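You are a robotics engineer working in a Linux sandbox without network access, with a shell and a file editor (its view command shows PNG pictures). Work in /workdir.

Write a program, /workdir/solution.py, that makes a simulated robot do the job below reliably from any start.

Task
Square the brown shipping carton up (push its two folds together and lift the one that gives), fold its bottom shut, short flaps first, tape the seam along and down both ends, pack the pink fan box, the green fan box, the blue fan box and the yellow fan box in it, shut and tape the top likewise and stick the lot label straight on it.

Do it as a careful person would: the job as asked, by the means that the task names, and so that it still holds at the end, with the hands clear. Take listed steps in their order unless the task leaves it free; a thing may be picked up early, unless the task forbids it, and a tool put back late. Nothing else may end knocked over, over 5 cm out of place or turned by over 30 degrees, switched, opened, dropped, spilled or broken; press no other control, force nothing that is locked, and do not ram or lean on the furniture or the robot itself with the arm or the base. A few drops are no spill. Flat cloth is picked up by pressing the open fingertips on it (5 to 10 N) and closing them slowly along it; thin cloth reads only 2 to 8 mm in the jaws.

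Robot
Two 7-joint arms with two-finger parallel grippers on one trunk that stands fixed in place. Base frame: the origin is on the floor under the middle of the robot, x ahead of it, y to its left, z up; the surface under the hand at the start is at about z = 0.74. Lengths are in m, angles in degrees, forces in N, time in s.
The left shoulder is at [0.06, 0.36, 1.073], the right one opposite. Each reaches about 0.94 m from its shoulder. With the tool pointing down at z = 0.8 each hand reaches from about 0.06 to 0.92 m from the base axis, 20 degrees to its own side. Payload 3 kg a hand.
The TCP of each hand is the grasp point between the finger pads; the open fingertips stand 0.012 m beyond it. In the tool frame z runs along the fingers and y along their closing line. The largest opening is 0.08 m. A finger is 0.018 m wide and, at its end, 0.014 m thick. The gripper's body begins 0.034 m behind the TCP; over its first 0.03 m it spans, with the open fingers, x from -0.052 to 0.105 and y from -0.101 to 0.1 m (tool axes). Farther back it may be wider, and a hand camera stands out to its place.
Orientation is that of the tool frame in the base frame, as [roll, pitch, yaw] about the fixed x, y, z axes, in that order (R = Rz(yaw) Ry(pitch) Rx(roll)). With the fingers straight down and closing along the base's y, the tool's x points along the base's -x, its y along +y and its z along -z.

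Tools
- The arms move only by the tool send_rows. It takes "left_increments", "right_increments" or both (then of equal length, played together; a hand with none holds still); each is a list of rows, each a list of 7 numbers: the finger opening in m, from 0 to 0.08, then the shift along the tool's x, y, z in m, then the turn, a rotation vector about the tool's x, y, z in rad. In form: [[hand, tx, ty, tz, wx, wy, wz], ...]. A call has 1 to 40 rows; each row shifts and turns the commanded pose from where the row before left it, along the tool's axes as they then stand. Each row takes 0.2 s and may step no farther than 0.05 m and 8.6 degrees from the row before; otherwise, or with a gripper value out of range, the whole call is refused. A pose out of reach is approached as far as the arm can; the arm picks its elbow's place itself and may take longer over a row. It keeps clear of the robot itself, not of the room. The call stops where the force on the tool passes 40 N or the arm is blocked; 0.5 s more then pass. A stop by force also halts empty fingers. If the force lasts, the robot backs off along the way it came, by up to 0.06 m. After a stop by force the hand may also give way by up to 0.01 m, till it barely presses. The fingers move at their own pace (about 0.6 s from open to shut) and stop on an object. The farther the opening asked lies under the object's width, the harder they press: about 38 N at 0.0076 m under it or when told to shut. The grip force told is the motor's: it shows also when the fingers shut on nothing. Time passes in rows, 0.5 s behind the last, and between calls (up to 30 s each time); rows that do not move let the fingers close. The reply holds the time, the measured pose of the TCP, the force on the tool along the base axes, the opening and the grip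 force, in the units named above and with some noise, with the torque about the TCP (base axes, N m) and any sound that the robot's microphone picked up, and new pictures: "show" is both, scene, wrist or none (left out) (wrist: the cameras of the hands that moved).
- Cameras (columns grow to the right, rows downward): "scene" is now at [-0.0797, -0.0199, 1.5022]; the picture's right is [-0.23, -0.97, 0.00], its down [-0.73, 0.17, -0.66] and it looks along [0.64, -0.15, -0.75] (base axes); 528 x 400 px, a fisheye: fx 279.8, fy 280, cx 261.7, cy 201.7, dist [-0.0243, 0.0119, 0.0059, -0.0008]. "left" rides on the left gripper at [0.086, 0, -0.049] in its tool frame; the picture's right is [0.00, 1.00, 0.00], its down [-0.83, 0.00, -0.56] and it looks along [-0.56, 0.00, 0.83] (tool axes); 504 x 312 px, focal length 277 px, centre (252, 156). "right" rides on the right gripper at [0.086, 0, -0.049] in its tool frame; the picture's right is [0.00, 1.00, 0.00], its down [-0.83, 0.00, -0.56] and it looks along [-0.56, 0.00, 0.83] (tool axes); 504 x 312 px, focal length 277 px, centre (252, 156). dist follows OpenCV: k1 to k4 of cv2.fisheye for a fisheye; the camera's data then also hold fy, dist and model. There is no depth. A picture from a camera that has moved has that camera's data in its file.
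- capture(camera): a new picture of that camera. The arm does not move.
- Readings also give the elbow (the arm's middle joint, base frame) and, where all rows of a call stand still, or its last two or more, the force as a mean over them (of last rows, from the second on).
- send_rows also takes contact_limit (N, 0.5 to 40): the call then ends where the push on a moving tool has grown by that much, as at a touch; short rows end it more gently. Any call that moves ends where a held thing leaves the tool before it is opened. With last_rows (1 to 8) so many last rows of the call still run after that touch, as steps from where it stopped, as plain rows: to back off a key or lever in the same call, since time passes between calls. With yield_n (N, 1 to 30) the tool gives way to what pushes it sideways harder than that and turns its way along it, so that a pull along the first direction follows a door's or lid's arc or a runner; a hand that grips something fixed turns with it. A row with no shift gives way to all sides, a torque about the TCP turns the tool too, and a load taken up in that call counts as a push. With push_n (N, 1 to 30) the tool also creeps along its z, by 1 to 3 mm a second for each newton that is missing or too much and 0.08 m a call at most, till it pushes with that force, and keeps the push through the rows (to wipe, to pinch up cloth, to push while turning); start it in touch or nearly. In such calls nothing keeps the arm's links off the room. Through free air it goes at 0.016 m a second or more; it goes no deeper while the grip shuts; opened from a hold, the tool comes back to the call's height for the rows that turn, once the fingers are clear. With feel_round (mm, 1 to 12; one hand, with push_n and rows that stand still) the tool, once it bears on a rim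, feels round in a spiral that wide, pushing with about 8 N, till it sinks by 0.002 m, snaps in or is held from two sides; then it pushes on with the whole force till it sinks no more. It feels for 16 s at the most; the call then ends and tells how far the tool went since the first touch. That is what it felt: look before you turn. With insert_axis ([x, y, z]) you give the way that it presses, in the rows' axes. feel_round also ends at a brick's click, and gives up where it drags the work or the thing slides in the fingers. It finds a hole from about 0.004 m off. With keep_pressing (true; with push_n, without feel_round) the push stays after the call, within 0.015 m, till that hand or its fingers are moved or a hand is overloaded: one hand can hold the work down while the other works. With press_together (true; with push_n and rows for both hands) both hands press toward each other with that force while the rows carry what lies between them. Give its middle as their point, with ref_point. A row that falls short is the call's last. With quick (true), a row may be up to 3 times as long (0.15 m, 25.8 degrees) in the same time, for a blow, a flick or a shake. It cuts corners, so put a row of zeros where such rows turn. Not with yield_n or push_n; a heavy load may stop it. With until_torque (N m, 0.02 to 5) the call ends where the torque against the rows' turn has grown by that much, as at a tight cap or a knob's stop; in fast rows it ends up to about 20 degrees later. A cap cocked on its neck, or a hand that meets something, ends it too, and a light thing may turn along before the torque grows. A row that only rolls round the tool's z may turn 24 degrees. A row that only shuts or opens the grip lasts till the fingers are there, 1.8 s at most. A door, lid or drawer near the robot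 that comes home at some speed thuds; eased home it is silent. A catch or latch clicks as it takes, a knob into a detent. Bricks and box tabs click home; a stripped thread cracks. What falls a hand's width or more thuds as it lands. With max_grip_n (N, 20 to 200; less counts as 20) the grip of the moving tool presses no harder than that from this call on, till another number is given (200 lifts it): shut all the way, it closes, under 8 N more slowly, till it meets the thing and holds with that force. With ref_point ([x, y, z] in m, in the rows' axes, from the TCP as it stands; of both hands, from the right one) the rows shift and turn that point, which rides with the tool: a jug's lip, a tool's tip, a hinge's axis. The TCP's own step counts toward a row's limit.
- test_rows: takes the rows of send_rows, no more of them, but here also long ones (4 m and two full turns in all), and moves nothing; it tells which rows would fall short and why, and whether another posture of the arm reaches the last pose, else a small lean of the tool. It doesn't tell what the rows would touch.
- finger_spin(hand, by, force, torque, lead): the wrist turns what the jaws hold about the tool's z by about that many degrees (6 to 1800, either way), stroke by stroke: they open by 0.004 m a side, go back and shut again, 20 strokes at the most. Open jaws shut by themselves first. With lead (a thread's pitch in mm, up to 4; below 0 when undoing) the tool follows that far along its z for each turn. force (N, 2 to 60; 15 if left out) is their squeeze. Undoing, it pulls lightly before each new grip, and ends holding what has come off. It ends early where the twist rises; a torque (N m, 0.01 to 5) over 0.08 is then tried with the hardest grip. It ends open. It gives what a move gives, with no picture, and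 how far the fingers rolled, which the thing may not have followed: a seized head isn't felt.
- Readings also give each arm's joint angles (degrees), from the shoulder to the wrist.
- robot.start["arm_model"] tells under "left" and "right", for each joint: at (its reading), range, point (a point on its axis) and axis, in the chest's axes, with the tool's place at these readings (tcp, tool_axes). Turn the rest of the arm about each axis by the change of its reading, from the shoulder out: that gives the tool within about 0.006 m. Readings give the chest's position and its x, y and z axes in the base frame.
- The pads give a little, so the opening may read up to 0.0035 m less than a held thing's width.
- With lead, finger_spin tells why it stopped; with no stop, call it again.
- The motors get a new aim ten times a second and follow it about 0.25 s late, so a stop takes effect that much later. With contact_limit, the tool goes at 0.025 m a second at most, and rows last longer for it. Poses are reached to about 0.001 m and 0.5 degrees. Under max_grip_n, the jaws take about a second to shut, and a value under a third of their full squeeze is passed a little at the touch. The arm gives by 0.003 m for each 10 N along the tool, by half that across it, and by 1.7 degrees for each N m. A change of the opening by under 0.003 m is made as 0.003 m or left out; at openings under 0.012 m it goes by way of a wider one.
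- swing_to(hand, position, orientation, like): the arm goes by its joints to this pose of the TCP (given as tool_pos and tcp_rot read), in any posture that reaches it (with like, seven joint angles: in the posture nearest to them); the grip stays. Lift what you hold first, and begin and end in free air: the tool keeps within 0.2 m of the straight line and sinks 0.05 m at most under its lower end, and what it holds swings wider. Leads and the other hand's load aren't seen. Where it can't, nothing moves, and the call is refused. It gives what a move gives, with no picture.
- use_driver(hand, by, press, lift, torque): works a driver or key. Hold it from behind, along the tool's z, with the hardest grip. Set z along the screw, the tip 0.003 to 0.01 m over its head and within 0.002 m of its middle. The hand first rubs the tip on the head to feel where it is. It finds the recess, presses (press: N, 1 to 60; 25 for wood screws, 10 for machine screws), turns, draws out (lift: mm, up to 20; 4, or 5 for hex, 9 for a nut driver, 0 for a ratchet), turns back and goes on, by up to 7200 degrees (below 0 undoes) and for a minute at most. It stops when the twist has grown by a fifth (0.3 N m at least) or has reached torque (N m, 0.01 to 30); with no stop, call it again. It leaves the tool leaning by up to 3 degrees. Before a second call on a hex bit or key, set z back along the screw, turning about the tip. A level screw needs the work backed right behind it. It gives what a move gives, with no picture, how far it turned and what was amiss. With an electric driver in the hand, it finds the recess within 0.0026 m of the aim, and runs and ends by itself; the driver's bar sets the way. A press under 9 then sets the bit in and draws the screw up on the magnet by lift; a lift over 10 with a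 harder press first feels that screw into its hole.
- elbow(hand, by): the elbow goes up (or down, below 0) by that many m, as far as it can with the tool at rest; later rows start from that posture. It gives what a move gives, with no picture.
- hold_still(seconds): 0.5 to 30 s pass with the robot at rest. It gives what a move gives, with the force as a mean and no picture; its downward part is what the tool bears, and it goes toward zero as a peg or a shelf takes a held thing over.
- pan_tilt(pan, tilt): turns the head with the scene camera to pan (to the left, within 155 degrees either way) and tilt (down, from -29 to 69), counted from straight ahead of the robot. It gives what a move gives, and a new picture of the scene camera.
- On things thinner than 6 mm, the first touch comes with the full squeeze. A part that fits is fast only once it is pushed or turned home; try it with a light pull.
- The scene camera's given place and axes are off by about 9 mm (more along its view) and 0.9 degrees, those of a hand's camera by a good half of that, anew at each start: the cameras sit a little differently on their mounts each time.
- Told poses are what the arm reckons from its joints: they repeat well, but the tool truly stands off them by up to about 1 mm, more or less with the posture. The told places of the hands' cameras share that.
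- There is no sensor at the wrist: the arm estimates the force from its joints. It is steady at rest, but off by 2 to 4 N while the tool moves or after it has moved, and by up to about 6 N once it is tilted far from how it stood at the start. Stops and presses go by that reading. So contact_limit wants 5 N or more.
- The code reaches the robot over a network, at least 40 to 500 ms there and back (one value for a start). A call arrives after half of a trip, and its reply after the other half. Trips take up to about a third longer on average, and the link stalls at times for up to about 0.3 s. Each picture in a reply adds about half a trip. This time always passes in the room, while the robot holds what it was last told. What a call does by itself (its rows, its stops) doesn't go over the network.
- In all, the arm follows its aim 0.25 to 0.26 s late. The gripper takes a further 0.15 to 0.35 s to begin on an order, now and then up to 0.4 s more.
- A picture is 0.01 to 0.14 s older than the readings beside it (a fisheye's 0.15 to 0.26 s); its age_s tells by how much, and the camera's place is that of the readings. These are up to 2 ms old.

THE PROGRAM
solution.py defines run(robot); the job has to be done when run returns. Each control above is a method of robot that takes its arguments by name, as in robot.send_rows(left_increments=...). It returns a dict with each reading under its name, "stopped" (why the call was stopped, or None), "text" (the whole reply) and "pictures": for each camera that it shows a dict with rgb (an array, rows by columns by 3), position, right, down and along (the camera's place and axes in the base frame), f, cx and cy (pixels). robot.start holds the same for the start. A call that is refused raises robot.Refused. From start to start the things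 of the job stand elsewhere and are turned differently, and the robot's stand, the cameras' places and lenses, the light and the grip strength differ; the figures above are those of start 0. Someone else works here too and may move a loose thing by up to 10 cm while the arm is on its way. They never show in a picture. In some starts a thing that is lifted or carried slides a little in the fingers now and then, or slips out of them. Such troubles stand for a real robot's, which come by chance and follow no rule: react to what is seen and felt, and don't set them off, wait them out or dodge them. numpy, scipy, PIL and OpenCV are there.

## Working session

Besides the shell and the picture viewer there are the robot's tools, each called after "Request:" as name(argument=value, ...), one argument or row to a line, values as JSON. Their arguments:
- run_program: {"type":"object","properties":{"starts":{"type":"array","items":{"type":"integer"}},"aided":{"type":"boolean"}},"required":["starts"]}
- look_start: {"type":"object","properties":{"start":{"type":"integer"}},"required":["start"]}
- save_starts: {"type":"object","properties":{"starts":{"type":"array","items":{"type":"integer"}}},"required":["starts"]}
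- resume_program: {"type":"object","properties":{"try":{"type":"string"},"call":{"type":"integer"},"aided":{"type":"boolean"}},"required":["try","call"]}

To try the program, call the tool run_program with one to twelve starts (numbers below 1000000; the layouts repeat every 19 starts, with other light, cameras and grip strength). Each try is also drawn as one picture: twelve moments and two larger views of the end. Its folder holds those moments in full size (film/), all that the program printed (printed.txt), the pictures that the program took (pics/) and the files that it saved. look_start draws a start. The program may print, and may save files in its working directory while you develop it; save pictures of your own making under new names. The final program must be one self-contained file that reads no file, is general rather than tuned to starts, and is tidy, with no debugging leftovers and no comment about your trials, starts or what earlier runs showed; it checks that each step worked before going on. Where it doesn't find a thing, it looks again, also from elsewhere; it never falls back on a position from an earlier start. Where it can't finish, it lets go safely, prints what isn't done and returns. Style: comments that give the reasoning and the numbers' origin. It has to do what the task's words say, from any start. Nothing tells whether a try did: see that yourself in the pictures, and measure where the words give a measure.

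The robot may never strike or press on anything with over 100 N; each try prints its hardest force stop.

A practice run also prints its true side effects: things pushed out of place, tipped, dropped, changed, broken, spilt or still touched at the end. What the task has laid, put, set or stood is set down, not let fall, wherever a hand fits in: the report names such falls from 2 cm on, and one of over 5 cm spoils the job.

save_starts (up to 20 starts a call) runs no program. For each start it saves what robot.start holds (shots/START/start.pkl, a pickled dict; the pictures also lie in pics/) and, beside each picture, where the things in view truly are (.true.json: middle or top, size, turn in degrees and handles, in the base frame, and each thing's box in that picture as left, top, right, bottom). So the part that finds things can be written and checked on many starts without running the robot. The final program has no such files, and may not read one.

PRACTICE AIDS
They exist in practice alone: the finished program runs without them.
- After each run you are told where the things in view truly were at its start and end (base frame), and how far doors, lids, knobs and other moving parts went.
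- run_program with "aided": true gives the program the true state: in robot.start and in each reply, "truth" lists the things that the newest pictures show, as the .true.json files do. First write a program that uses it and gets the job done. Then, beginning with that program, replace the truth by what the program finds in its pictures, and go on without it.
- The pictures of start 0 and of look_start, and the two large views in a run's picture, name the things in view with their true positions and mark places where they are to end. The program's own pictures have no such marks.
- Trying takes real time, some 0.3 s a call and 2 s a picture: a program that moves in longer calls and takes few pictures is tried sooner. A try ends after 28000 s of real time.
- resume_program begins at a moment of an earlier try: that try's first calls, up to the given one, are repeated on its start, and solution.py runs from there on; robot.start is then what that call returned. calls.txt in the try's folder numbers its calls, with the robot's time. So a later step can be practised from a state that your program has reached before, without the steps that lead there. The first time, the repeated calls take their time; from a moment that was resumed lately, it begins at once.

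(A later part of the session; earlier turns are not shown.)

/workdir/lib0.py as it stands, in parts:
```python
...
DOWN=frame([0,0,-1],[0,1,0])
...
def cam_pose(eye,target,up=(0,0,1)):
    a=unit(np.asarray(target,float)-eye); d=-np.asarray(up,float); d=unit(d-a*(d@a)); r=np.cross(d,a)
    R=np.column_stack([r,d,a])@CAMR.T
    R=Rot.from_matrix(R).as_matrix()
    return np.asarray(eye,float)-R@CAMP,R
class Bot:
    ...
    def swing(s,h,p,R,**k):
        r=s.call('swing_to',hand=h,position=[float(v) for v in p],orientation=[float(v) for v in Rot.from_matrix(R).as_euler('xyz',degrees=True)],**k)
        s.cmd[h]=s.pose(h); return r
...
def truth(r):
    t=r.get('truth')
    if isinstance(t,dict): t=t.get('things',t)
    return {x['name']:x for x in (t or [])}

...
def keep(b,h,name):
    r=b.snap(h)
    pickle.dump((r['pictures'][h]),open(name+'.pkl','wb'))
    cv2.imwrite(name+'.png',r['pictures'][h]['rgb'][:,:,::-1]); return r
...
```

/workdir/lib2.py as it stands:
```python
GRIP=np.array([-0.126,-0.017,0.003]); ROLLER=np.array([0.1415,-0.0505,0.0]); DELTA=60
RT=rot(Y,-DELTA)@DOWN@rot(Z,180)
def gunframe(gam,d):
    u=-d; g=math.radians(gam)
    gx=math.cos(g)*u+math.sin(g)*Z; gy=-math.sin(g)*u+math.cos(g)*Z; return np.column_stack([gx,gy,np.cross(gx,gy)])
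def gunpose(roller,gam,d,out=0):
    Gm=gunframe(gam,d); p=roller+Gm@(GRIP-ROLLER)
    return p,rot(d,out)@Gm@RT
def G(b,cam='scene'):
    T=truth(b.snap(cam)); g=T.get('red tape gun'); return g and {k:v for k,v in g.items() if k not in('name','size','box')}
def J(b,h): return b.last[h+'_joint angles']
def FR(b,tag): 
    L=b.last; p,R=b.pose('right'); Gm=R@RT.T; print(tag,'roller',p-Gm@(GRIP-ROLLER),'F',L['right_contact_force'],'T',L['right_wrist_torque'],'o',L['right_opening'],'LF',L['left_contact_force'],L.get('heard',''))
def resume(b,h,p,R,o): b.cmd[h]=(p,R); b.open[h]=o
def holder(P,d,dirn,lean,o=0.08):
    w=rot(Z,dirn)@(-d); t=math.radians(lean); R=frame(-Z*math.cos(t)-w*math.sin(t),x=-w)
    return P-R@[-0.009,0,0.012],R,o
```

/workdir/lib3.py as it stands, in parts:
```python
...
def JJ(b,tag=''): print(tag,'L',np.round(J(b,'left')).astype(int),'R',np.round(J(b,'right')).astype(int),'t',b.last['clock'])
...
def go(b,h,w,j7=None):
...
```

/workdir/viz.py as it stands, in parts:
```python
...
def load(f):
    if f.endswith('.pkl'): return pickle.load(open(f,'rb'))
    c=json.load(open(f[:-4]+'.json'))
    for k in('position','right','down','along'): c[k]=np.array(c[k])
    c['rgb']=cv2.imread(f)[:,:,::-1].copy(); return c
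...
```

```bash
cd /workdir && cat lib3.py lib4.py
```

```text
TABLE=0.74
def sind(a): return math.sin(math.radians(a))
def cosd(a): return math.cos(math.radians(a))
def az(a): return np.array([cosd(a),sind(a),0.])
def JJ(b,tag=''): print(tag,'L',np.round(J(b,'left')).astype(int),'R',np.round(J(b,'right')).astype(int),'t',b.last['clock'])
def down(yaw): return rot(Z,yaw)@DOWN
def end_hand(side,c,e,roll,half,tilt=None):
    n=-side*e; u=rot(e,roll)@Z; t=6*cosd(roll) if tilt is None else tilt
    R=frame(n*cosd(t)-u*sind(t),x=u)
    return c-n*half-R@[0,0,0.012],R,0.016
def ends(b,L,**k): return b.move(left=[end_hand(1,*a) for a in L],right=[end_hand(-1,*a) for a in L],**k)
def turn(b,c0,a0,r0,c1,a1,r1):
    """c0,c1 grip points; a azimuth of e; r roll"""
    e0,e1=az(a0),az(a1); h=0.1178
    hi=lambda c:np.array([c[0],c[1],1.02])
    ends(b,[(hi(c0),e0,r0,0.15),(c0,e0,r0,0.14)]); ends(b,[(c0,e0,r0,0.128)],step=0.01); JJ(b,'near')
    ends(b,[(c0,e0,r0,h)],step=0.003); F(b,'touch')
    ends(b,[(c0+Z*0.02,e0,r0,h)],step=0.01)
    L=[(hi(c0),e0,r0,h)]+[(hi(c0+(c1-c0)*t),az(a0+(a1-a0)*t),r0+(r1-r0)*t,h) for t in np.linspace(0,1,19)[1:]]+[(c1+Z*0.012,e1,r1,h)]
    ends(b,L,step=0.02); F(b,'turned'); JJ(b)
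    ends(b,[(c1,e1,r1,h)],step=0.003); F(b,'low')
    ends(b,[(c1,e1,r1,0.13)],step=0.004)
    ends(b,[(c1,e1,r1,0.145),(hi(c1),e1,r1,0.16)])
def carton(b):
    T=truth(b.snap('scene')); g=lambda n:np.array(T[P_+n]['centre']) if P_+n in T else None
    print({n[len(P_):]:(t['centre'],t.get('now')) for n,t in T.items() if P_ in n and 'wall' in n},T.get(P_[:-1],{}).get('centre'),T.get(P_[:-1],{}).get('yaw'))
def short2(b,C,a,rim,deep):
    e=az(a); f=np.cross(e,Z); R=frame(-Z,y=e)
    def at(s,lat,h): return (np.array([*C[:2],rim+h+0.012])+s*e*(0.122-lat+0.054)+f*0.027,R,0.08)
    def both(L,**k): return b.move(left=[at(1,*a) for a in L],right=[at(-1,*a) for a in L],**k)
    go(b,'left',at(1,-0.02,0.17)); go(b,'right',at(-1,-0.02,0.17))
    both([(-0.02,0.15),(-0.015,0.07)]); JJ(b,'short')
    both([(0.0,0.07),(0.025,0.063),(0.045,0.048),(0.057,0.025),(0.06,0.002)],step=0.008); F(b,'90')
    P=[(0.06,-0.030),(0.05,-0.033),(0.042,-0.036),(0.036,-0.038)] if deep else [(0.06,-0.03),(0.055,-0.036)]
    both(P,step=0.004); F(b,'deep'); print(A(b))
    b.call('hold_still',seconds=12)
    both(P[::-1][1:]+[(0.06,0.01)],step=0.006); both([(0.06,0.06),(0.03,0.15)]); print(A(b))
def flap_hand(C,a,rim,s,ang,r=0.062,off=0.0,lean=25):
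    f=np.cross(az(a),Z); o=np.array([*C[:2],rim])+s*f*0.087
    R=frame(-Z*cosd(lean)-s*f*sind(lean),x=s*f)
    tip=o+(-s*f*sind(ang)+Z*cosd(ang))*r+(s*f*cosd(ang)+Z*sind(ang))*(0.002+off)
    return (tip-R@np.array([-0.009 if ang<90-lean else 0.009,0,0.012]),R,0.06)
up=lambda w,d:(w[0]+d,w[1],w[2])
def long2(b,C,a,rim):
    f=np.cross(az(a),Z); at=lambda s,*k:flap_hand(C,a,rim,s,*k)
    def both(L,**k): return b.move(left=[at(-1,*k) for k in L],right=[at(1,*k) for k in L],**k)
    p=b.cmd['right'][0]; w=up(at(1,0,0.062,0.02),Z*0.1)
    b.move(left=(b.cmd['left'][0]+az(a)*0.1-f*0.1+Z*0.03,None)); go(b,'right',up(w,Z*0.03-az(a)*0.1))
    b.move(left=up(at(-1,0,0.062,0.02),Z*0.1),right=w); JJ(b,'long')
    both([(0,0.062,0.02)])
    both([(k,) for k in range(0,61,10)]+[(66,0.047),(75,0.047),(84,0.047)],step=0.008); F(b,'84'); print(A(b))
    b.call('hold_still',seconds=10)
    b.move(left=up(at(-1,84,0.047),Z*0.1-f*0.03),right=up(at(1,84,0.047),Z*0.1+f*0.03),step=0.015); print(A(b))
    p=b.cmd['right'][0]
    b.move(right=(p-az(a)*0.2+Z*0.05,None)); go(b,'right',(np.array([0.5,-0.52,1.1]),down(10))); JJ(b,'long done')
def hold_pose(C,a,top,h,eh=0.07,dirn=55,lean=30):
    w=az(a+dirn); R=frame(-Z*cosd(lean)-w*sind(lean),x=w)
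    return np.array([*C[:2],top+h])-az(a)*eh-R@[0.009,0,0.012],R,0.08
GR=np.array([-0.130,-0.017,0.0])
def gun_pick(b,g0,yaw,pitch=65):
    Gm=rot(Z,yaw); R=Gm@DOWN; h=g0+Gm@GR
    b.move(right=[(h+Z*0.15,R,0.05),(h+Z*0.04,R,0.05)]); b.move(right=(h,R,0.05),step=0.015)
    b.move(right=[(h,R,0.0)]*6,max_grip_n=20)
    nose=g0+Gm@[0.1535,-0.017,-0.029]
    b.move(right=[(nose+rot(Gm@Y,k)@(h-nose),R) for k in np.linspace(0,pitch,14)[1:]],step=0.012)
    b.move(right=[(None,None,0.0)]*4,max_grip_n=200)
    b.move(right=(b.cmd['right'][0]+Z*0.08,R),step=0.02); F(b,'gun up',['right'])
def gun_state(b):
    """true gun frame in the tool frame"""
    g=G(b); p,R=b.pose('right'); hd=np.array(g['handles'][0]); c=np.array(g['centre']); print(g)
    v=R.T@(c-p); print('centre in tool',v,'delta',np.degrees(np.arctan2(v[2],-v[0])),'r',np.hypot(v[0],v[2]))
    return np.degrees(np.arctan2(v[2],-v[0])),np.hypot(v[0],v[2])
def gpose(roller,gam,d,dl,r=0.130):
    Gm=gunframe(gam,d); return roller+Gm@(np.array([-r,-0.017,0])-ROLLER),Gm@rot(Y,-dl)@DOWN,0.0
def FG(b,tag,C,d,dl,r):
    L=b.last; p,R=b.pose('right'); Gm=R@(rot(Y,-dl)@DOWN).T; ro=p-Gm@(np.array([-r,-0.017,0])-ROLLER)-C; Fo=np.array(L['right_contact_force']); s=np.cross(Z,d)
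    print(tag,'roller e,lat,h',np.round([ro@d,ro@s,ro[2]],4),'F',np.round([Fo@d,Fo@s,Fo[2]],1),'T',np.round(np.array(L['right_wrist_torque'])@s,2),'o',L['right_opening'],'LF',L['left_contact_force'],str(L.get('heard',''))[:60])
SHO={'left':np.array([0.06,0.36,1.073]),'right':np.array([0.06,-0.36,1.073])}
def go(b,h,w,j7=None):
    p,R=w[0],w[1]; s=1 if h=='right' else -1
    v=p-R[:,2]*0.2-SHO[h]; j1=s*math.degrees(math.atan2(v[1],v[0]))
    if R[2,2]<-0.5:
        yaw=s*math.degrees(math.atan2(-R[1,0],-R[0,0])); k=(j1-yaw+225)%360-225
        like=[j1,15,0,110,0,60,k]
    else: like=[j1,30,0,120,90,80,j7]
    b.swing(h,p,R,like=like); p1,R1=b.pose(h)
    print('go',h,np.round(like).astype(int),np.round(J(b,h)).astype(int),'err',np.round((p1-p)*1000,1),np.round(np.degrees(Rot.from_matrix(R1@R.T).as_rotvec()),2),b.last['stopped'] or '')
def turn(b,c0,a0,c1,a1):
    e0,e1=az(a0),az(a1); h=0.1182; r0,r1=-90,0
    hi=lambda c,z=1.02:np.array([c[0],c[1],z])
    for s,hd in((1,'left'),(-1,'right')): go(b,hd,end_hand(s,hi(c0,1.08),e0,r0,0.19),-70)
    ends(b,[(hi(c0),e0,r0,0.15),(c0,e0,r0,0.14)]); ends(b,[(c0,e0,r0,0.128)],step=0.01); JJ(b,'near'); F(b); print(end_hand(1,c0,e0,r0,.128)[0],end_hand(-1,c0,e0,r0,.128)[0])
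    ends(b,[(c0,e0,r0,h)],step=0.003); F(b,'touch')
    ends(b,[(c0+Z*0.02,e0,r0,h)],step=0.01)
    L=[(hi(c0),e0,r0,h)]+[(hi(c0+(c1-c0)*t),az(a0+(a1-a0)*t),r0+(r1-r0)*t,h) for t in np.linspace(0,1,19)[1:]]+[(c1+Z*0.012,e1,r1,h)]
    r=ends(b,L,step=0.02); F(b,'turned'); JJ(b)
    ends(b,[(c1,e1,r1,h)],step=0.003); F(b,'low')
    ends(b,[(c1,e1,r1,0.13)],step=0.004)
    ends(b,[(c1,e1,r1,0.145),(hi(c1,1.0),e1,r1,0.16),(hi(c1,1.1),e1,r1,0.2,30)]); JJ(b,'out')
def hold_pose(C,a,top,h,eh=0.055,dirn=57,lean=36):
    w=az(a+dirn); R=frame(-Z*cosd(lean)-w*sind(lean),x=-w)
    return np.array([*C[:2],top+h])-az(a)*eh-R@[-0.009,0,0.012],R,0.08
def tape_pose(C,d,dl,r,e,h,gam,phi,N):
    """roller centre at (e,h); surface normal phi (0 start wall, 90 top, 180 far wall); N wanted push"""
    n=-d*cosd(phi)+Z*sind(phi); ro=C+d*e+Z*h
    p,R,o=gpose(ro,gam,d,dl,r); soft=np.cross(np.cross(Z,d),unit(ro-p))
    return p-N*(0.0004*Z*n[2]+0.0003*n+0.0029*soft*(soft@n)),R,o
def tape(b,C,a,top,dl,r,N=5.5,leg=0.06):
    d=-az(a); C=np.array([*C[:2],top]); L=0.1238; rr=0.012
    W=lambda *k:tape_pose(C,d,dl,r,*k); P=lambda t:FG(b,t,C,d,dl,r)
    b.move(right=[(b.cmd['right'][0]*[1,1,0]+Z*(top+0.36),None),W(0.2,0.10,285,0,0)])
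    f=np.cross(az(a),Z)
    b.move(right=[up(W(0.1,0.10,280,0,0),f*0.08),up(W(-0.1,0.10,280,0,0),f*0.05),W(-0.17,0.05,280,0,0),W(-0.16,-leg,280,0,0)],step=0.03); JJ(b,'start'); P('free'); keep(b,'right','t0'); keep(b,'scene','s0')
    b.move(right=W(-L-rr,-leg,280,0,N),step=0.005); P('wall')
    b.move(right=W(-L-rr,-0.03,280,0,N),step=0.005); P('wall')
    b.move(right=W(-L-rr,-0.003,280,0,N),step=0.005); P('wall')
    for ph in (30,60,90):
        b.move(right=[W(-L-rr*cosd(k),rr*sind(k)-0.003*cosd(k),280,k,N) for k in (ph-20,ph-10,ph)],step=0.004); P(ph)
    b.move(right=W(-0.1,rr,280,90,N),step=0.005); P('top')
    b.move(right=W(-0.075,rr,280,90,N),step=0.005); P('top'); print(A(b)); keep(b,'right','t1')
    H=lambda *k,**kw:hold_pose(C,a,top,*k,**kw)
    b.move(left=[H(0.012),up(H(0.03),az(a+80)*0.12),up(H(0.03),az(a+60)*0.25)],step=0.02); print(A(b)); P('alone')
    for e in (-0.03,0.02,0.07,0.112):
        b.move(right=W(e,rr,280+32*(e+0.075)/0.187,90,N),step=0.006); P(e)
    H2=lambda h:H(h,eh=-0.02,dirn=35,lean=25)
    b.move(left=[up(H2(0.05),az(a+30)*0.12),H2(0.02)]); b.move(left=H2(-0.006),step=0.003); P('held'); JJ(b)
    for ph in (120,150,180):
        b.move(right=[W(L-rr*cosd(k),rr*sind(k)+0.003*cosd(k),312,k,N) for k in (ph-30,ph-20,ph-10,ph)],step=0.004); P(ph)
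    for h in (-0.03,-leg):
        b.move(right=W(L+rr,h,312,180,N),step=0.005); P(h)
    keep(b,'right','t2'); JJ(b)
    b.move(right=W(L+rr+0.09,-leg,312,180,0),step=0.008); P('off')
    b.move(right=W(0.25,0.05,290,180,0),left=[H2(0.03)]); P('away')
    b.move(left=up(H2(0.1),az(a+30)*0.25)); print(A(b)); keep(b,'scene','s3')
def tape(b,C,a,top,dl,r,N=5.8,leg=0.06):
    d=-az(a); C=np.array([*C[:2],top]); L=0.1238; rr=0.012
    W=lambda *k:tape_pose(C,d,dl,r,*k); P=lambda t:FG(b,t,C,d,dl,r)
    b.move(right=[(b.cmd['right'][0]*[1,1,0]+Z*(top+0.36),None),W(0.2,0.10,285,0,0)])
    f=np.cross(az(a),Z)
    b.move(right=[up(W(0.1,0.10,280,0,0),f*0.08),up(W(-0.1,0.10,280,0,0),f*0.05),W(-0.17,0.05,280,0,0),W(-0.16,-leg,280,0,0)],step=0.03); JJ(b,'start')
    b.move(right=W(-L-rr,-leg,280,0,6.3),step=0.005); P('wall')
    b.move(right=W(-L-rr,-0.006,280,0,6.3),step=0.005); P('wall')
    corner=lambda s,k,g:W(s*(L-0.008*sind(k)+rr*cosd(k)),rr*sind(k)-0.006*cosd(k),g,90+s*(90-k),N)
    for ph in (30,60,90):
        b.move(right=[corner(-1,k,280) for k in (ph-20,ph-10,ph)],step=0.004); P(ph)
    b.move(right=W(-0.075,rr,280,90,N),step=0.005); P('top')
    H=lambda *k,**kw:hold_pose(C,a,top,*k,**kw)
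    b.move(left=[H(0.02),up(H(0.05,0.03,57,20),-f*0.16)],step=0.02); JJ(b,'aside')
    b.move(right=[W(e,rr,280+42*(e+0.075)/0.187,90,N) for e in np.linspace(-0.075,0.112,8)[1:]],step=0.006); P('end')
    b.move(left=H(0.02,-0.02),step=0.02); b.move(left=H(-0.016,-0.02),step=0.004); P('held'); JJ(b)
    for e,h in ((0.132,-0.001),(0.145,0.0),(0.140,-0.012)):
        b.move(right=W(e,h,322,0,0),step=0.003); P((e,h))
    for h in (-0.014,-0.03,-leg):
        b.move(right=W(L+rr,h,322,180,9),step=0.005); P(h)
    keep(b,'right','t2'); JJ(b)
    b.move(right=W(L+rr+0.09,-leg,322,180,0),step=0.008); P('off')
    b.move(right=W(0.25,0.05,290,180,0),left=[H(0.03,-0.02)]); P('away')
    b.move(left=up(H(0.15,-0.12,57,15),-f*0.05)); go(b,'left',(np.array([0.5,0.2,1.1]),DOWN)); print(A(b)); keep(b,'scene','s3')
def gun_back(b,g0,yaw,dl,r):
    Gm=rot(Z,yaw); R=Gm@DOWN; h=g0+Gm@[-r,-0.017,0]; nose=g0+Gm@[0.1535,-0.017,-0.029]
    at=lambda k,z=0:(nose+Z*z+rot(Gm@Y,k)@(h-nose),R)
    b.move(right=[at(dl,0.1),at(dl,0.015)],step=0.03); b.move(right=at(dl,0.002),step=0.004); F(b,'nose',['right'])
    b.move(right=[at(dl,0.002)]*4,max_grip_n=20)
    b.move(right=[at(k) for k in np.linspace(dl,0,14)[1:]],step=0.012); F(b,'laid',['right']); print(G(b))
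    b.move(right=[(None,None,0.05)]*5,max_grip_n=200); b.move(right=(h+Z*0.2,R)); print(G(b))
def cpose(b,cam='scene'):
    T=truth(b.snap(cam)); c=T.get(P_[:-1])
    if c is None: return None
    a=c['yaw']+180; e=az(a); f=np.cross(e,Z); return np.array(c['centre'])+f*0.087,a,T
def end_hand(side,c,e,roll,half,tilt=None,tl=None):
    n=-side*e; u=rot(e,roll)@Z; t=6*cosd(roll) if tilt is None else tilt
    if side==1 and tl is not None: t=tl
    R=frame(n*cosd(t)-u*sind(t),x=u)
    return c-n*half+u*0.009-R@[0.009,0,0.012],R,0.02
def turn(b,c0,a0,c1,a1,tl=6):
    e0,e1=az(a0),az(a1); h=0.1175; r0,r1=-90,0
    hi=lambda c,z=1.02:np.array([c[0],c[1],z])
    for s,hd in((1,'left'),(-1,'right')): go(b,hd,end_hand(s,hi(c0,1.08),e0,r0,0.19),-70)
    ends(b,[(hi(c0),e0,r0,0.15),(c0,e0,r0,0.14)]); ends(b,[(c0,e0,r0,0.128)],step=0.01)
    ends(b,[(c0,e0,r0,h)],step=0.003); F(b,'touch')
    ends(b,[(c0+Z*0.02,e0,r0,h)],step=0.01)
    L=[(hi(c0),e0,r0,h)]+[(hi(c0+(c1-c0)*t),az(a0+(a1-a0)*t),r0+(r1-r0)*t,h) for t in np.linspace(0,1,19)[1:]]+[(c1+Z*0.035,e1,r1,h)]
    r=ends(b,L,step=0.02)
    ends(b,[(c1+Z*0.035*(1-t),e1,r1,h,6,6+(tl-6)*min(1,t*1.15)) for t in np.linspace(0,1,13)[1:]],step=0.003); F(b,'low')
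    ends(b,[(c1,e1,r1,0.13,6,tl)],step=0.004)
    ends(b,[(c1,e1,r1,0.145,6,tl),(hi(c1,1.0),e1,r1,0.16,6,tl),(hi(c1,1.1),e1,r1,0.2,30)]); JJ(b,'out')
def box_pick(b,c,yaw,off=0.018,z=0.771):
    us=[az(yaw),-az(yaw)]; u=min(us,key=lambda u:u@az(-20))
    R=frame(-Z,x=u); g=np.array([c[0],c[1],z])-u*off
    go(b,'left',(g+Z*0.12,R)); b.move(left=(g+Z*0.04,R,0.066)); b.move(left=(g,R,0.066),step=0.012)
    f0=b.call('hold_still',seconds=0.6)['left_mean force']
    b.move(left=[(g,R,0.0)],max_grip_n=20); b.move(left=[(g,R,0.0)]*3); F(b,'grip',['left'])
    b.move(left=(g+Z*0.06,R),step=0.015); print(f0,b.call('hold_still',seconds=0.6)['left_mean force']); F(b,'up',['left'])
    b.move(left=(g*[1,1,0]+Z*1.0,R))
def in_pose(C,a,de,th,z,o=None,df=0.027):
    e=az(a); f=np.cross(e,Z); R=frame(-Z*cosd(th)+e*sind(th),x=-f)
    return np.array([*C[:2],z])+e*de+f*df,R,o
def boxes(b,C,a,cam='left'):
    T=truth(b.snap(cam)); e=az(a); f=np.cross(e,Z)
    print({n[:2]:(round((np.array(t['centre'])-C)@e,3),round((np.array(t['centre'])-C)@f,3),t['centre'][2],round((t['yaw']-a)%180-90),t['tilt']) for n,t in T.items() if 'fan' in n and np.linalg.norm((np.array(t['centre'])-C)[:2])<0.15},T.get(P_[:-1],{}).get('centre'),T.get(P_[:-1],{}).get('yaw'))
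def short3(b,C,a,rim,P,wait):
    e=az(a); f=np.cross(e,Z); R=frame(-Z,y=e)
    def at(s,lat,h): return (np.array([*C[:2],rim+h+0.012])+s*e*(0.122-lat+0.054)+f*0.027,R,0.08)
    def both(L,**k): return b.move(left=[at(1,*a) for a in L],right=[at(-1,*a) for a in L],**k)
    go(b,'left',at(1,-0.02,0.17)); go(b,'right',at(-1,-0.02,0.17))
    both([(-0.02,0.15),(-0.015,0.07)])
    both([(0.0,0.07),(0.025,0.063),(0.045,0.048),(0.057,0.025),(0.06,0.002)],step=0.008); F(b,'90')
    both(P,step=0.004); F(b,'deep'); print(A(b))
    b.call('hold_still',seconds=wait)
    both(P[::-1][1:]+[(0.06,0.01)],step=0.006); both([(0.06,0.06),(0.03,0.15)]); print(A(b))
def pin_pose(C,a,rim,h,df,lean):
    f=np.cross(az(a),Z); R=frame(-Z*cosd(lean)-f*sind(lean),x=-f)
    return np.array([*C[:2],rim+h])+f*df-R@[-0.009,0,0.012],R,0.08
def corner_hand(s,C,a,rim,lat,h,df,roll,t=20):
    e=az(a); f=np.cross(e,Z); n=-s*e; u=rot(e,roll)@Z; R=frame(n*cosd(t)-u*sind(t),x=u)
    y=-0.054*np.sign(R[:,1]@f)
    return np.array([*C[:2],rim+h])+s*e*(0.122-lat)+f*df-R@[-0.009,y,0.012],R,0.08
def corner_hand(s,C,a,rim,lat,h,df,roll,o=0.08,outer=False,t=20):
    e=az(a); f=np.cross(e,Z); n=-s*e; u=rot(e,roll)@Z; R=frame(n*cosd(t)-u*sind(t),x=u)
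    y=(o/2 if outer else -o/2-0.014)*np.sign(R[:,1]@f)
    return np.array([*C[:2],rim+h])+s*e*(0.122-lat)+f*df-R@[-0.009,y,0.012],R,o
```

```bash
cd /workdir && for f in e1.py e14.py e15.py e16.py e17.py e21.py e22.py; do echo "#### $f"; cat $f; done
```

```text
#### e1.py
def run(robot):
    b=Bot(robot)
    RL=frame([0,0,-1],x=[0,1,0]); RR=frame([0,0,-1],x=[0,-1,0])
    x=0.53; yl=0.035; yr=yl-0.41
    c=np.array([-0.009,0,0.012])
    pl=np.array([x,yl-0.001,0.7415]); pr=np.array([x,yr-0.0005,0.7415])
    L=lambda d:(pl-RL@c+d,RL,0.04); Rr=lambda d:(pr-RR@c+d,RR,0.04)
    b.move(left=L([0,0.01,0.12]),right=Rr([0,-0.01,0.12]))
    b.move(left=L([0,0.008,0.01]),right=Rr([0,-0.008,0.01]),step=0.02)
    b.move(left=L([0,0.008,0]),right=Rr([0,-0.008,0]),step=0.005)
    s=0.009
    b.move(left=L(-Y*s),right=Rr(Y*s),step=0.002); b.show('push')
    c2=np.array([-0.009,0,0.0])
    for a,s,tl,ll in ((4,.009,0,0),(10,.009,0,0),(15,.006,0,0),(25,.004,0,0),(40,.003,0,0),(50,.002,10,8),(60,0.002,20,17),(72,0.002,30,24)):
        t=np.radians(a)
        sh=0.170*(1-np.cos(t))
        p=pr+np.array([0,s,0.006+0.170*np.sin(t)])
        R=rot(X,-tl)@RR; R2=rot(X,-ll)@RL
        q=pl+np.array([0,-sh-s,0.018*np.sin(np.radians(ll))])
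        b.move(left=(q-R2@c,R2),right=(p-R@c2,R),step=0.004); b.show(a)
        if a>=60: print(angles(b.snap('scene')))
    p=p-Z*0.008
    b.move(right=(p-R@c2,R),step=0.004); b.show('down')
    q=q-R2@c
    b.move(left=[(q+Y*0.03+Z*0.005,R2),(q+Y*0.08+Z*0.1,R2),(q+Y*0.3+Z*0.25,DOWN)],step=0.02); b.show('away'); r=keep(b,'scene',f'sa'); print(angles(r))
    T=truth(r); a0=T['brown shipping carton left wall']['now']
    p0,R=b.pose('right'); o=np.array([0,T['brown shipping carton']['centre'][1]-0.12,0.7435])
    def at(a,pre): 
        v=rot(X,-(a-a0))@(p0-o); u=unit(v*[0,1,1]); return o+v-u*pre
    for a in (80,90,100,110,120,130,140,150):
        b.move(right=(at(a,0.005),R),step=0.005); b.show(a)
        if a>=140 or a==100: print(angles(b.snap('scene')))
    b.move(right=[(at(a,-0.003),R) for a in (140,130,120,110,100,90)]+[(at(80,-0.04),R)],step=0.006); print(angles(b.snap('scene')))
    b.move(right=([0.5,-0.45,1.05],DOWN)); print(angles(keep(b,'scene','a')))
#### e14.py
def run(robot):
    b=Bot(robot)
    c=np.array([0.541,-0.163,0.8285]); C=np.array([0.52,-0.2,0]); a=70; f=np.cross(az(a),Z)
    turn(b,c-X*0.02+Z*0.061,90,C+f*0.061+Z*(0.8765+0.02),a)
    print(A(b)); carton(b)
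    short2(b,C,a,0.923,True)
    long2(b,C,a,0.927); carton(b)
    H=lambda h:hold_pose(C,a,0.929,h)
    b.move(left=[H(0.14),H(0.07)]); JJ(b,'hold')
    b.move(left=H(0.005),step=0.008); F(b,'h'); print(A(b))
    b.move(left=H(-0.004),step=0.002); F(b,'h'); print(A(b)); keep(b,'scene','hold'); keep(b,'left','holdl')
    gun_pick(b,np.array([0.589,-0.511,0.769]),10); gun_state(b); keep(b,'right','gun')
#### e15.py
def run(robot):
    b=Bot(robot)
    C=np.array([0.5215,-0.2015,0]); a=70; f=np.cross(az(a),Z)
    H=lambda h,*k:hold_pose(C,a,0.929,h,0.055,*k)
    go(b,'left',H(0.16,35,20)); b.move(left=H(0.07,35,20))
    b.move(left=H(-0.008,35,20),step=0.006)
    b.move(left=[H(-0.008,42,25),H(-0.008,50,31),H(-0.008,57,36),H(-0.014,57,36)],ang=3,step=0.003); F(b,'h',['left'])
    g0=np.array([0.589,-0.511,0.769])
    gun_pick(b,g0,10); dl,r=gun_state(b)
    tape(b,C,a,0.929,dl,r)
    dl,r=gun_state(b)
    gun_back(b,g0,10,dl,r)
    b.move(right=([0.5,-0.5,1.1],DOWN)); carton(b)
    b.move(left=(C+az(a)*0.25+Z*1.02,rot(az(a-90),-20)@down(a-180+30))); keep(b,'left','lw'); go(b,'left',(np.array([0.5,0.2,1.1]),DOWN))
    b.move(right=(C-az(a)*0.25+Z*1.02,rot(az(a-90),20)@down(a-30))); keep(b,'right','rw'); go(b,'right',(np.array([0.5,-0.5,1.1]),DOWN))
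#### e16.py
def run(robot):
    b=Bot(robot)
    C=np.array([0.5215,-0.203,0]); a=70; e=az(a); f=np.cross(e,Z)
    turn(b,C+f*0.013+Z*0.889,a,C+f*0.060+Z*0.823,a,27); carton(b)
    go(b,'right',(np.array([0.5,-0.5,1.1]),DOWN)); print(A(b))
    c,a2,T=cpose(b); print(c,a2); C=C*0+[*(2*np.array(T[P_[:-1]]['centre'])-c)[:2],0]; print(C); e=az(a2); f=np.cross(e,Z)
    R=frame(-Z,y=e)
    go(b,'left',(C+f*0.027+Z*1.05,R)); keep(b,'left','in0'); keep(b,'scene','s0')
    T=truth(b.snap('scene')); print({k:v for k,v in T.items() if 'inside' in k or k==P_[:-1]})
    at=lambda de,df,z=0.78:(C+e*de+f*(0.027+df)+Z*z,R,0.05)
    b.move(left=at(0,0,0.95)); b.move(left=at(0,0),step=0.01); F(b,'in',['left']); JJ(b); print(A(b)); keep(b,'left','in1')
    for de,df in ((0,0.015),(0,-0.015),(0,0),(0.03,0),(-0.03,0),(0,0)):
        b.move(left=at(de,df),step=0.004); F(b,(de,df),['left']); print(A(b))
    b.move(left=at(0,0,1.0),step=0.02); print(A(b))
#### e17.py
def run(robot):
    b=Bot(robot)
    C=np.array([0.5217,-0.2057,0]); a=71
    B=[((0.51,0.115),0),((0.643,0.307),76),((0.512,0.334),163),((0.744,0.33),-110)]
    for i,(c,yaw) in enumerate(B):
        s=(-1,1,-1,1)[i]
        P=lambda de,th,*k:in_pose(C,a,s*de,s*th,*k)
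        box_pick(b,c,yaw,off=0.014)
        go(b,'left',P(0.014,13,1.0))
        b.move(left=P(0.014,13,0.84),step=0.012); F(b,'in',['left'])
        b.move(left=[P(0.027,13,0.825),P(0.027,13,0.783)],step=0.006); F(b,'low',['left']); JJ(b)
        b.move(left=[P(0.027,13,0.783,0.058)]*4); 
        b.move(left=[P(0.022,13,0.81),P(0.0,0,0.83)],step=0.008); F(b,'out',['left']); boxes(b,C,a); keep(b,'left',f'p{i}')
        if i<2:
            b.move(left=[P(-0.012,0,0.82,0.0)]*4); b.move(left=P(-0.012,0,0.777,0.0,0.024),step=0.008); F(b,'beside',['left'])
            b.move(left=[P(-0.012+0.028*t,0,0.777,0.08*t,0.024) for t in np.linspace(0,1,11)[1:]]+[P(0.016,0,0.777,0.08,0.024)]*2); F(b,'pushed',['left'])
            b.move(left=P(0.0,0,0.80,0.07),step=0.01); boxes(b,C,a)
        b.move(left=P(0,0,1.0),step=0.03); keep(b,'left',f'o{i}')
    print(A(b))
#### e21.py
def run(robot):
    b=Bot(robot)
    C=np.array([0.521,-0.205,0]); a=71; e=az(a); f=np.cross(e,Z)
    H=lambda s,*k:corner_hand(s,C,a,0.841,*k)
    def both(L,**k): return b.move(left=[H(1,*q) for q in L],right=[H(-1,*q) for q in L],**k)
    def log(tag):
        T=truth(b.snap('scene')); L=b.last; M=np.array([e,f,Z])
        print(tag,[T[P_+n]['now'] if P_+n in T else None for n in('front top flap','back top flap','left top flap','right top flap')],T[P_[:-1]]['centre'],T[P_[:-1]]['yaw'],T[P_[:-1]]['tilt'],*[M@L[h+'_contact_force'] for h in('left','right')],L['left_opening'])
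    np.set_printoptions(precision=1)
    b.move(left=(b.cmd['left'][0]+e*0.15+Z*0.05,None))
    fi=0.023; hi=-0.008
    for s,h in((1,'left'),(-1,'right')): go(b,h,H(s,-0.08,0.2,fi,-25),-70)
    both([(-0.03,0.1,fi,-25),(-0.015,0.05,fi,-25)]); log('free')
    both([(0.0,0.05,fi,-25),(0.02,0.045,fi,-25),(0.024,0.03,fi,-25),(0.024,0.01,fi,-25),(0.024,hi,fi,-25)],step=0.005); log('short')
    both([(0.024,hi,fi,-25-18*min(1,t*2),0.08-0.06*t) for t in np.linspace(0,1,16)[1:]]); log('pinch')
    f0,h0=fi+0.034*cosd(43),hi+0.034*sind(43)
    both([(0.024,h0,f0,-43+36*min(1,t*1.6),0.02+0.044*t,True) for t in np.linspace(0,1,13)[1:]]); log('open')
    both([(0.024,0.004,f0-0.003,-7,0.064,True)],step=0.003); log('85'); JJ(b)
    b.call('hold_still',seconds=6)
    both([(0.024,0.03,0.055,-7,0.064,True),(0.0,0.08,0.06,-7,0.064,True),(-0.05,0.15,0.05,-7,0.064,True),(-0.08,0.22,0.05,-7,0.064,True)],step=0.01); log('free')
    at=lambda s,*k:flap_hand(C,a,0.843,s,*k)
    go(b,'right',up(at(1,30,0.062,0.02),Z*0.1-e*0.1))
    b.move(right=[up(at(1,30,0.062,0.02),Z*0.1),at(1,35,0.062,0.0)])
    b.move(right=[at(1,*k) for k in [(50,),(60,),(66,0.05),(75,0.05),(85,0.05),(90,0.05,-0.006)]],step=0.008); log('anchor')
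    go(b,'left',up(at(-1,0,0.062,0.03),Z*0.1+e*0.1))
    b.move(left=[up(at(-1,0,0.062,0.02),Z*0.1),at(-1,0,0.062,0.02)])
    b.move(left=[at(-1,k) for k in range(0,31,10)],step=0.008); log('30')
    b.move(left=[at(-1,*k) for k in [(40,),(50,),(60,),(66,0.047),(75,0.047),(86,0.047)]],step=0.008); log('86')
    b.call('hold_still',seconds=10)
    b.move(left=up(at(-1,84,0.047),Z*0.1-f*0.03),right=up(at(1,84,0.047),Z*0.1+f*0.03),step=0.015); log('end')
    b.move(right=(b.cmd['right'][0]-e*0.2+Z*0.05,None)); go(b,'right',(np.array([0.5,-0.52,1.1]),down(10)))
#### e22.py
def run(robot):
    b=Bot(robot)
    C=np.array([0.513,-0.2018,0]); a=70.3; f=np.cross(az(a),Z); top=0.845
    H=lambda h,*k:hold_pose(C,a,top,h,0.055,*k)
    go(b,'left',H(0.16,35,20)); b.move(left=H(0.07,35,20))
    b.move(left=H(-0.008,35,20),step=0.006)
    b.move(left=[H(-0.008,42,25),H(-0.008,50,31),H(-0.008,57,36),H(-0.014,57,36)],ang=3,step=0.003); F(b,'h',['left'])
    g0=np.array([0.585,-0.515,0.769])
    gun_pick(b,g0,10); dl,r=gun_state(b)
    tape(b,C,a,top,dl,r,leg=0.043)
    dl,r=gun_state(b)
    gun_back(b,g0,10,dl,r)
    b.move(right=([0.5,-0.5,1.1],DOWN)); print(A(b))
    b.move(left=(C+az(a)*0.25+Z*0.92,rot(az(a-90),-30)@down(a-180+10))); keep(b,'left','lw'); go(b,'left',(np.array([0.5,0.2,1.1]),DOWN))
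    b.move(right=(C-az(a)*0.25+Z*0.92,rot(az(a-90),30)@down(a-10))); keep(b,'right','rw'); go(b,'right',(np.array([0.5,-0.5,1.1]),DOWN))
```

```bash
cd /workdir && ls shots/4 shots/4/pics; cat shots/4/pics/000_scene.true.json | python3 -c "
import json,sys
d=json.load(sys.stdin)
print(type(d))
T=d if isinstance(d,list) else d.get('things',d)
for t in T: print(t)
"; cat viz.py tile.py last.sh lay.py; ls start0/pics
```

```text
shots/4:
pics
start.pkl

shots/4/pics:
000_left.json
000_left.png
000_left.true.json
000_right.json
000_right.png
000_right.true.json
000_scene.json
000_scene.png
000_scene.true.json
<class 'dict'>
{'name': 'brown shipping carton', 'centre': [0.545, -0.085, 0.742], 'size': [0.24, 0.101, 0.004], 'yaw': -90.0, 'tilt': 0, 'foot_top_z': [0.74, 0.743]}
{'name': 'pink fan box', 'centre': [0.51, 0.115, 0.759], 'size': [0.13, 0.045, 0.038], 'yaw': 0.0, 'tilt': 0, 'foot_top_z': [0.74, 0.778], 'box': [225, 186, 243, 224]}
{'name': 'brown shipping carton inside', 'top': [0.5, -0.085, 0.828], 'size': [0.228, 0.158], 'yaw': -90.0}
{'name': 'green fan box', 'centre': [0.643, 0.307, 0.759], 'size': [0.13, 0.045, 0.038], 'yaw': 76.0, 'tilt': 0, 'foot_top_z': [0.74, 0.778], 'box': [169, 163, 206, 187]}
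{'name': 'blue fan box', 'centre': [0.512, 0.334, 0.759], 'size': [0.13, 0.045, 0.038], 'yaw': 163.0, 'tilt': 0, 'foot_top_z': [0.74, 0.778], 'box': [158, 184, 189, 220]}
{'name': 'yellow fan box', 'centre': [0.744, 0.33, 0.759], 'size': [0.13, 0.045, 0.038], 'yaw': -110.0, 'tilt': 0, 'foot_top_z': [0.74, 0.778], 'box': [171, 145, 205, 168]}
{'name': 'lot label', 'centre': [0.695, 0.13, 0.815], 'size': [0.076, 0.114, 0.0], 'yaw': -90.0, 'tilt': 0, 'foot_top_z': [0.814, 0.816], 'box': [223, 145, 246, 167]}
{'name': 'brown shipping carton left wall', 'centre': [0.545, -0.05, 0.749], 'moves': 'turns', 'axis': [-1.0, 0.0, 0.0], 'pivot': [0.545, -0.135, 0.75], 'now': 2.0, 'shut_open': [90.0, 0.0], 'box': [258, 190, 307, 211]}
{'name': 'brown shipping carton left bottom flap', 'centre': [0.455, -0.05, 0.749], 'handles': [[0.42, -0.077, 0.75]], 'moves': 'turns', 'axis': [0.0, -1.0, 0.03], 'pivot': [0.498, -0.05, 0.749], 'now': 0.0, 'shut_open': [90.0, 0.0], 'box': [258, 210, 309, 233]}
{'name': 'brown shipping carton front bottom flap', 'centre': [0.451, -0.085, 0.742], 'handles': [[0.416, -0.046, 0.742]], 'moves': 'turns', 'axis': [0.0, 1.0, 0.0], 'pivot': [0.494, -0.085, 0.742], 'now': 0.0, 'shut_open': [90.0, 0.0], 'box': [258, 213, 329, 237]}
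{'name': 'brown shipping carton left top flap', 'centre': [0.635, -0.05, 0.749], 'handles': [[0.67, -0.05, 0.749]], 'moves': 'turns', 'axis': [0.0, 1.0, -0.03], 'pivot': [0.592, -0.05, 0.749], 'now': 0.0, 'shut_open': [90.0, 0.0], 'box': [260, 173, 305, 190]}
{'name': 'brown shipping carton back wall', 'centre': [0.545, -0.255, 0.752], 'moves': 'turns', 'axis': [-1.0, 0.0, 0.0], 'pivot': [0.545, -0.375, 0.75], 'now': 178.0, 'shut_open': [90.0, 0.0], 'box': [306, 190, 373, 215]}
{'name': 'brown shipping carton front top flap', 'centre': [0.639, -0.085, 0.742], 'handles': [[0.674, -0.085, 0.742]], 'moves': 'turns', 'axis': [0.0, -1.0, 0.0], 'pivot': [0.596, -0.085, 0.742], 'now': 0.0, 'shut_open': [90.0, 0.0]}
{'name': 'brown shipping carton back bottom flap', 'centre': [0.451, -0.255, 0.752], 'handles': [[0.417, -0.294, 0.752]], 'moves': 'turns', 'axis': [0.0, -1.0, 0.0], 'pivot': [0.494, -0.255, 0.752], 'now': 0.0, 'shut_open': [90.0, 0.0], 'box': [308, 212, 378, 237]}
{'name': 'brown shipping carton back top flap', 'centre': [0.639, -0.255, 0.752], 'handles': [[0.674, -0.255, 0.752]], 'moves': 'turns', 'axis': [0.0, 1.0, 0.0], 'pivot': [0.596, -0.255, 0.752], 'now': 0.0, 'shut_open': [90.0, 0.0], 'box': [306, 173, 368, 193]}
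{'name': 'label feeder', 'centre': [0.721, 0.13, 0.777], 'size': [0.12, 0.118, 0.075], 'yaw': -90.0, 'tilt': 0, 'foot_top_z': [0.74, 0.815], 'box': [218, 141, 253, 174]}
import numpy as np, cv2, pickle, json
def load(f):
    if f.endswith('.pkl'): return pickle.load(open(f,'rb'))
    c=json.load(open(f[:-4]+'.json'))
    for k in('position','right','down','along'): c[k]=np.array(c[k])
    c['rgb']=cv2.imread(f)[:,:,::-1].copy(); return c
def project(c,P):
    d=np.asarray(P,float)-c['position']; x=d@c['right']; y=d@c['down']; z=d@c['along']
    if c.get('model')=='fisheye':
        r=np.hypot(x,y); th=np.arctan2(r,z); k=c['dist']; t=th*(1+k[0]*th**2+k[1]*th**4+k[2]*th**6+k[3]*th**8); s=t/np.maximum(r,1e-9)
        return np.stack([c['cx']+c['f']*x*s,c['cy']+c['fy']*y*s],-1)
    z=np.maximum(z,1e-6)
    return np.stack([c['cx']+c['f']*x/z,c['cy']+c['f']*y/z],-1)
def ortho(c,o,ex,ey,xr,yr,res,grid=0.01):
    """picture of plane o+x*ex+y*ey; x to the right, y up"""
    xs=np.arange(xr[0],xr[1],res); ys=np.arange(yr[1],yr[0],-res)
    P=np.asarray(o)+xs[None,:,None]*np.asarray(ex)+ys[:,None,None]*np.asarray(ey)
    uv=project(c,P).astype(np.float32)
    im=cv2.remap(c['rgb'],uv[...,0],uv[...,1],cv2.INTER_CUBIC)[:,:,::-1].copy()
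    if grid:
        ov=im.copy()
        for k in range(int(np.ceil(xr[0]/grid)),int(xr[1]/grid)+1):
            u=int(round((k*grid-xr[0])/res)); cv2.line(ov,(u,0),(u,im.shape[0]),(0,255,255) if k%5==0 else (200,200,200),1)
            if k%5==0 or grid/res>35: cv2.putText(im,f'{k*grid*1000:.0f}',(u+2,12),0,0.4,(0,255,255),1);cv2.putText(ov,f'{k*grid*1000:.0f}',(u+2,12),0,0.4,(0,255,255),1)
        for k in range(int(np.ceil(yr[0]/grid)),int(yr[1]/grid)+1):
            v=int(round((yr[1]-k*grid)/res)); cv2.line(ov,(0,v),(im.shape[1],v),(0,255,255) if k%5==0 else (200,200,200),1)
            if k%5==0 or grid/res>35: cv2.putText(im,f'{k*grid*1000:.0f}',(2,v-2),0,0.4,(0,255,255),1);cv2.putText(ov,f'{k*grid*1000:.0f}',(2,v-2),0,0.4,(0,255,255),1)
        im=cv2.addWeighted(im,0.7,ov,0.3,0)
    return im
import sys,cv2,numpy as np
out=sys.argv[1]; cols=int(sys.argv[2]); sc=float(sys.argv[3]); fs=sys.argv[4:]
ims=[]
for f in fs:
    flip=f.endswith('@')
    f=f.rstrip('@')
    im=cv2.imread(f)
    if flip: im=im[::-1,::-1].copy()
    im=cv2.resize(im,None,fx=sc,fy=sc,interpolation=cv2.INTER_CUBIC if sc>1 else cv2.INTER_AREA)
    cv2.putText(im,f.split('/')[-1][:-4],(3,14),0,0.5,(0,255,255),1)
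    ims.append(im)
H=max(i.shape[0] for i in ims);W=max(i.shape[1] for i in ims)
rows=-(-len(ims)//cols)
M=np.zeros((rows*H,cols*W,3),np.uint8)
for k,i in enumerate(ims): M[k//cols*H:k//cols*H+i.shape[0],k%cols*W:k%cols*W+i.shape[1]]=i
cv2.imwrite(out,M)
#!/bin/bash
ls -d /workdir/runs/* | tail -1
import json,glob,numpy as np
def things(s):
    T={}
    for f in sorted(glob.glob(f'shots/{s}/pics/*.true.json')):
        t=json.load(open(f)); t=t if isinstance(t,list) else t.get('things',t)
        for x in t: T.setdefault(x['name'],x)
    return T
if __name__=='__main__':
    names=set()
    for s in range(19):
        T=things(s); names|=set(T)
        g=lambda n:(f"{T[n]['centre'][0]:.2f},{T[n]['centre'][1]:5.2f},{T[n]['yaw']:4.0f}" if n in T else ' '*15)
        print(f'{s:2d}',*[g(n)+' |' for n in('brown shipping carton','red tape gun','label feeder','pink fan box','green fan box','blue fan box','yellow fan box')],[ (n[:8],g(n)) for n in T if 'leaf' in n or 'instr' in n])
    print([n for n in names if 'carton ' not in n])
000_left.json
000_left.png
000_right.json
000_right.png
000_scene.json
000_scene.png
```

Request:
look_start(
  start=4,
)

```text
clock: 0.0
left_tool_pos: [0.5425, 0.3026, 0.9997]
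left_tcp_rot: [-180.0, 0.0, -179.9]
left_contact_force: [0.0, 0.0, 0.0]
left_wrist_torque: [0.0, 0.0, 0.0]
left_opening: 0.0801
left_finger_force: 0.1
left_joint angles: [3.8, -5.2, 3.0, 136.0, 0.4, 49.2, 6.6]
left_elbow: [0.1131, 0.3519, 1.395]
right_tool_pos: [0.5164, -0.1161, 0.9824]
right_tcp_rot: [180.0, 0.0, -179.9]
right_contact_force: [0.0, 0.0, 0.0]
right_wrist_torque: [0.0, 0.0, 0.0]
right_opening: 0.0801
right_finger_force: 0.0
right_joint angles: [23.7, 1.3, 4.4, 131.0, -0.1, 47.7, 28.1]
right_elbow: [0.1401, -0.3181, 1.3871]
chest position: [-0.0, 0.0, 1.0729]
chest axes: [[1.0, 0.0004, 0.0], [-0.0004, 1.0, 0.0], [0.0, 0.0, 1.0]]
head pan, tilt: [2.6, 51.6]
pictures: runs/054_start4/pics/000_scene.png, runs/054_start4/pics/000_right.png, runs/054_start4/pics/000_left.png
```

```bash
cd /workdir && cat > e23.py <<'EOF'
def run(robot):
    b=Bot(robot)
    L=np.array([0.695,0.13,0.815])
    def look(eye,tg,name,up=Z):
        p,R=cam_pose(np.array(eye),tg,up); go(b,'left',(p,R)); keep(b,'left',name)
    look([0.66,0.13,1.0],L,'l0',X)
    look([0.52,0.13,0.95],L,'l1',X)
    go(b,'left',(np.array([0.5,0.2,1.1]),DOWN))
    p,R=cam_pose(np.array([0.66,0.28,0.92]),L-X*0.03-Z*0.02,Z)
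    b.swing('left',p,R); keep(b,'left','l2'); JJ(b)
    go(b,'left',(np.array([0.5,0.2,1.1]),DOWN))
    p,R=cam_pose(np.array([0.76,-0.2,0.98]),np.array([0.94,-0.2,0.9]),Z)
    b.swing('right',p,R); keep(b,'right','l3'); JJ(b)
    print([t for n,t in truth(b.last).items() if 'carton' not in n])
EOF
cat lib0.py lib1.py lib2.py lib3.py lib4.py e23.py > solution.py
```

```text
(no output)
```

Request:
resume_program(
  try="053_start4",
  call=310,
  aided=true,
)

```text
start 4: the program crashed; ended at 775 s after 3 calls; force stops 0; side effects: none; picture: runs/055_start4/film.png
truly, at the start (base frame, m): brown shipping carton middle [0.545, -0.085, 0.742], turned -90.0 degrees; pink fan box middle [0.51, 0.115, 0.759], turned 0.0 degrees; brown shipping carton inside top [0.5, -0.085, 0.828], turned -90.0 degrees; green fan box middle [0.643, 0.307, 0.759], turned 76.0 degrees; blue fan box middle [0.512, 0.334, 0.759], turned 163.0 degrees; yellow fan box middle [0.744, 0.33, 0.759], turned -110.0 degrees; lot label middle [0.695, 0.13, 0.815], turned -90.0 degrees; brown shipping carton left wall middle [0.545, -0.05, 0.749], turned to 2.0 degrees (shut 90.0, open 0.0); brown shipping carton left bottom flap middle [0.455, -0.05, 0.749], turned to 0.0 degrees (shut 90.0, open 0.0); brown shipping carton front bottom flap middle [0.451, -0.085, 0.742], turned to 0.0 degrees (shut 90.0, open 0.0); brown shipping carton left top flap middle [0.635, -0.05, 0.749], turned to 0.0 degrees (shut 90.0, open 0.0); brown shipping carton back wall middle [0.545, -0.255, 0.752], turned to 178.0 degrees (shut 90.0, open 0.0); brown shipping carton front top flap middle [0.639, -0.085, 0.742], turned to 0.0 degrees (shut 90.0, open 0.0); brown shipping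 carton back bottom flap middle [0.451, -0.255, 0.752], turned to 0.0 degrees (shut 90.0, open 0.0); brown shipping carton back top flap middle [0.639, -0.255, 0.752], turned to 0.0 degrees (shut 90.0, open 0.0); label feeder middle [0.721, 0.13, 0.777], turned -90.0 degrees
truly, at the end (base frame, m): brown shipping carton middle [0.594, -0.231, 0.792], turned -110.0 degrees; lot label middle [0.695, 0.13, 0.815], turned -90.0 degrees; label feeder middle [0.721, 0.13, 0.777], turned -90.0 degrees; brown shipping carton left wall middle [0.554, -0.086, 0.792], turned to 90.6 degrees (shut 90.0, open 0.0); brown shipping carton right top flap middle [0.487, -0.275, 0.839], turned to 90.0 degrees (shut 90.0, open 0.0); red tape gun middle [0.584, -0.516, 0.769], turned 10.0 degrees; brown shipping carton right wall middle [0.472, -0.316, 0.792], turned to 90.6 degrees (shut 90.0, open 0.0); brown shipping carton back top flap middle [0.472, -0.185, 0.843], turned to 90.3 degrees (shut 90.0, open 0.0); brown shipping carton front top flap middle [0.554, -0.217, 0.843], turned to 90.3 degrees (shut 90.0, open 0.0); brown shipping carton back wall middle [0.431, -0.171, 0.792], turned to 89.4 degrees (shut 90.0, open 0.0)
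truly, parts that move: brown shipping carton left wall turns from 90 (shut) to 0 (open) degrees: 2 at the start, 2 to 90.6 on the way, 90.6 at the end; brown shipping carton left bottom flap turns from 90 (shut) to 0 (open) degrees: 0 at the start, 0 to 0 on the way, 0 at the end; brown shipping carton front bottom flap turns from 90 (shut) to 0 (open) degrees: 0 at the start, 0 to 0 on the way, 0 at the end; brown shipping carton left top flap turns from 90 (shut) to 0 (open) degrees: 0 at the start, 0 to 90 on the way, 90 at the end; brown shipping carton back wall turns from 90 (shut) to 0 (open) degrees: 178 at the start, 89.3 to 178 on the way, 89.4 at the end; brown shipping carton front top flap turns from 90 (shut) to 0 (open) degrees: 0 at the start, 0 to 90.3 on the way, 90.3 at the end; brown shipping carton back bottom flap turns from 90 (shut) to 0 (open) degrees: 0 at the start, 0 to 0 on the way, 0 at the end; brown shipping carton back top flap turns from 90 (shut) to 0 (open) degrees: 0 at the start, 0 to 90.3 on the way, 90.3 at the end
go left [  28   15    0  110    0   60 -152] [  74   35  -50  135   -2  -18 -140] err [-0.2  0.3  0.8] [ 0.07  0.07 -0.23] 
Traceback (most recent call last):
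  File "solution.py", line 362, in run
    look([0.52,0.13,0.95],L,'l1',X)
    ~~~~^^^^^^^^^^^^^^^^^^^^^^^^^^^
  File "solution.py", line 360, in look
    p,R=cam_pose(np.array(eye),tg,up); go(b,'left',(p,R)); keep(b,'left',name)
                                       ~~^^^^^^^^^^^^^^^^
  File "solution.py", line 220, in go
    b.swing(h,p,R,like=like); p1,R1=b.pose(h)
    ~~~~~~~^^^^^^^^^^^^^^^^^
  File "solution.py", line 64, in swing
    r=s.call('swing_to',hand=h,position=[float(v) for v in p],orientation=[float(v) for v in Rot.from_matrix(R).as_euler('xyz',degrees=True)],**k)
  File "solution.py", line 29, in call
    r=getattr(s.r,name)(**k); s.last.pop('heard',None); s.last.update(r); return r
Refused: null is not a number from -1000 to 1000
```

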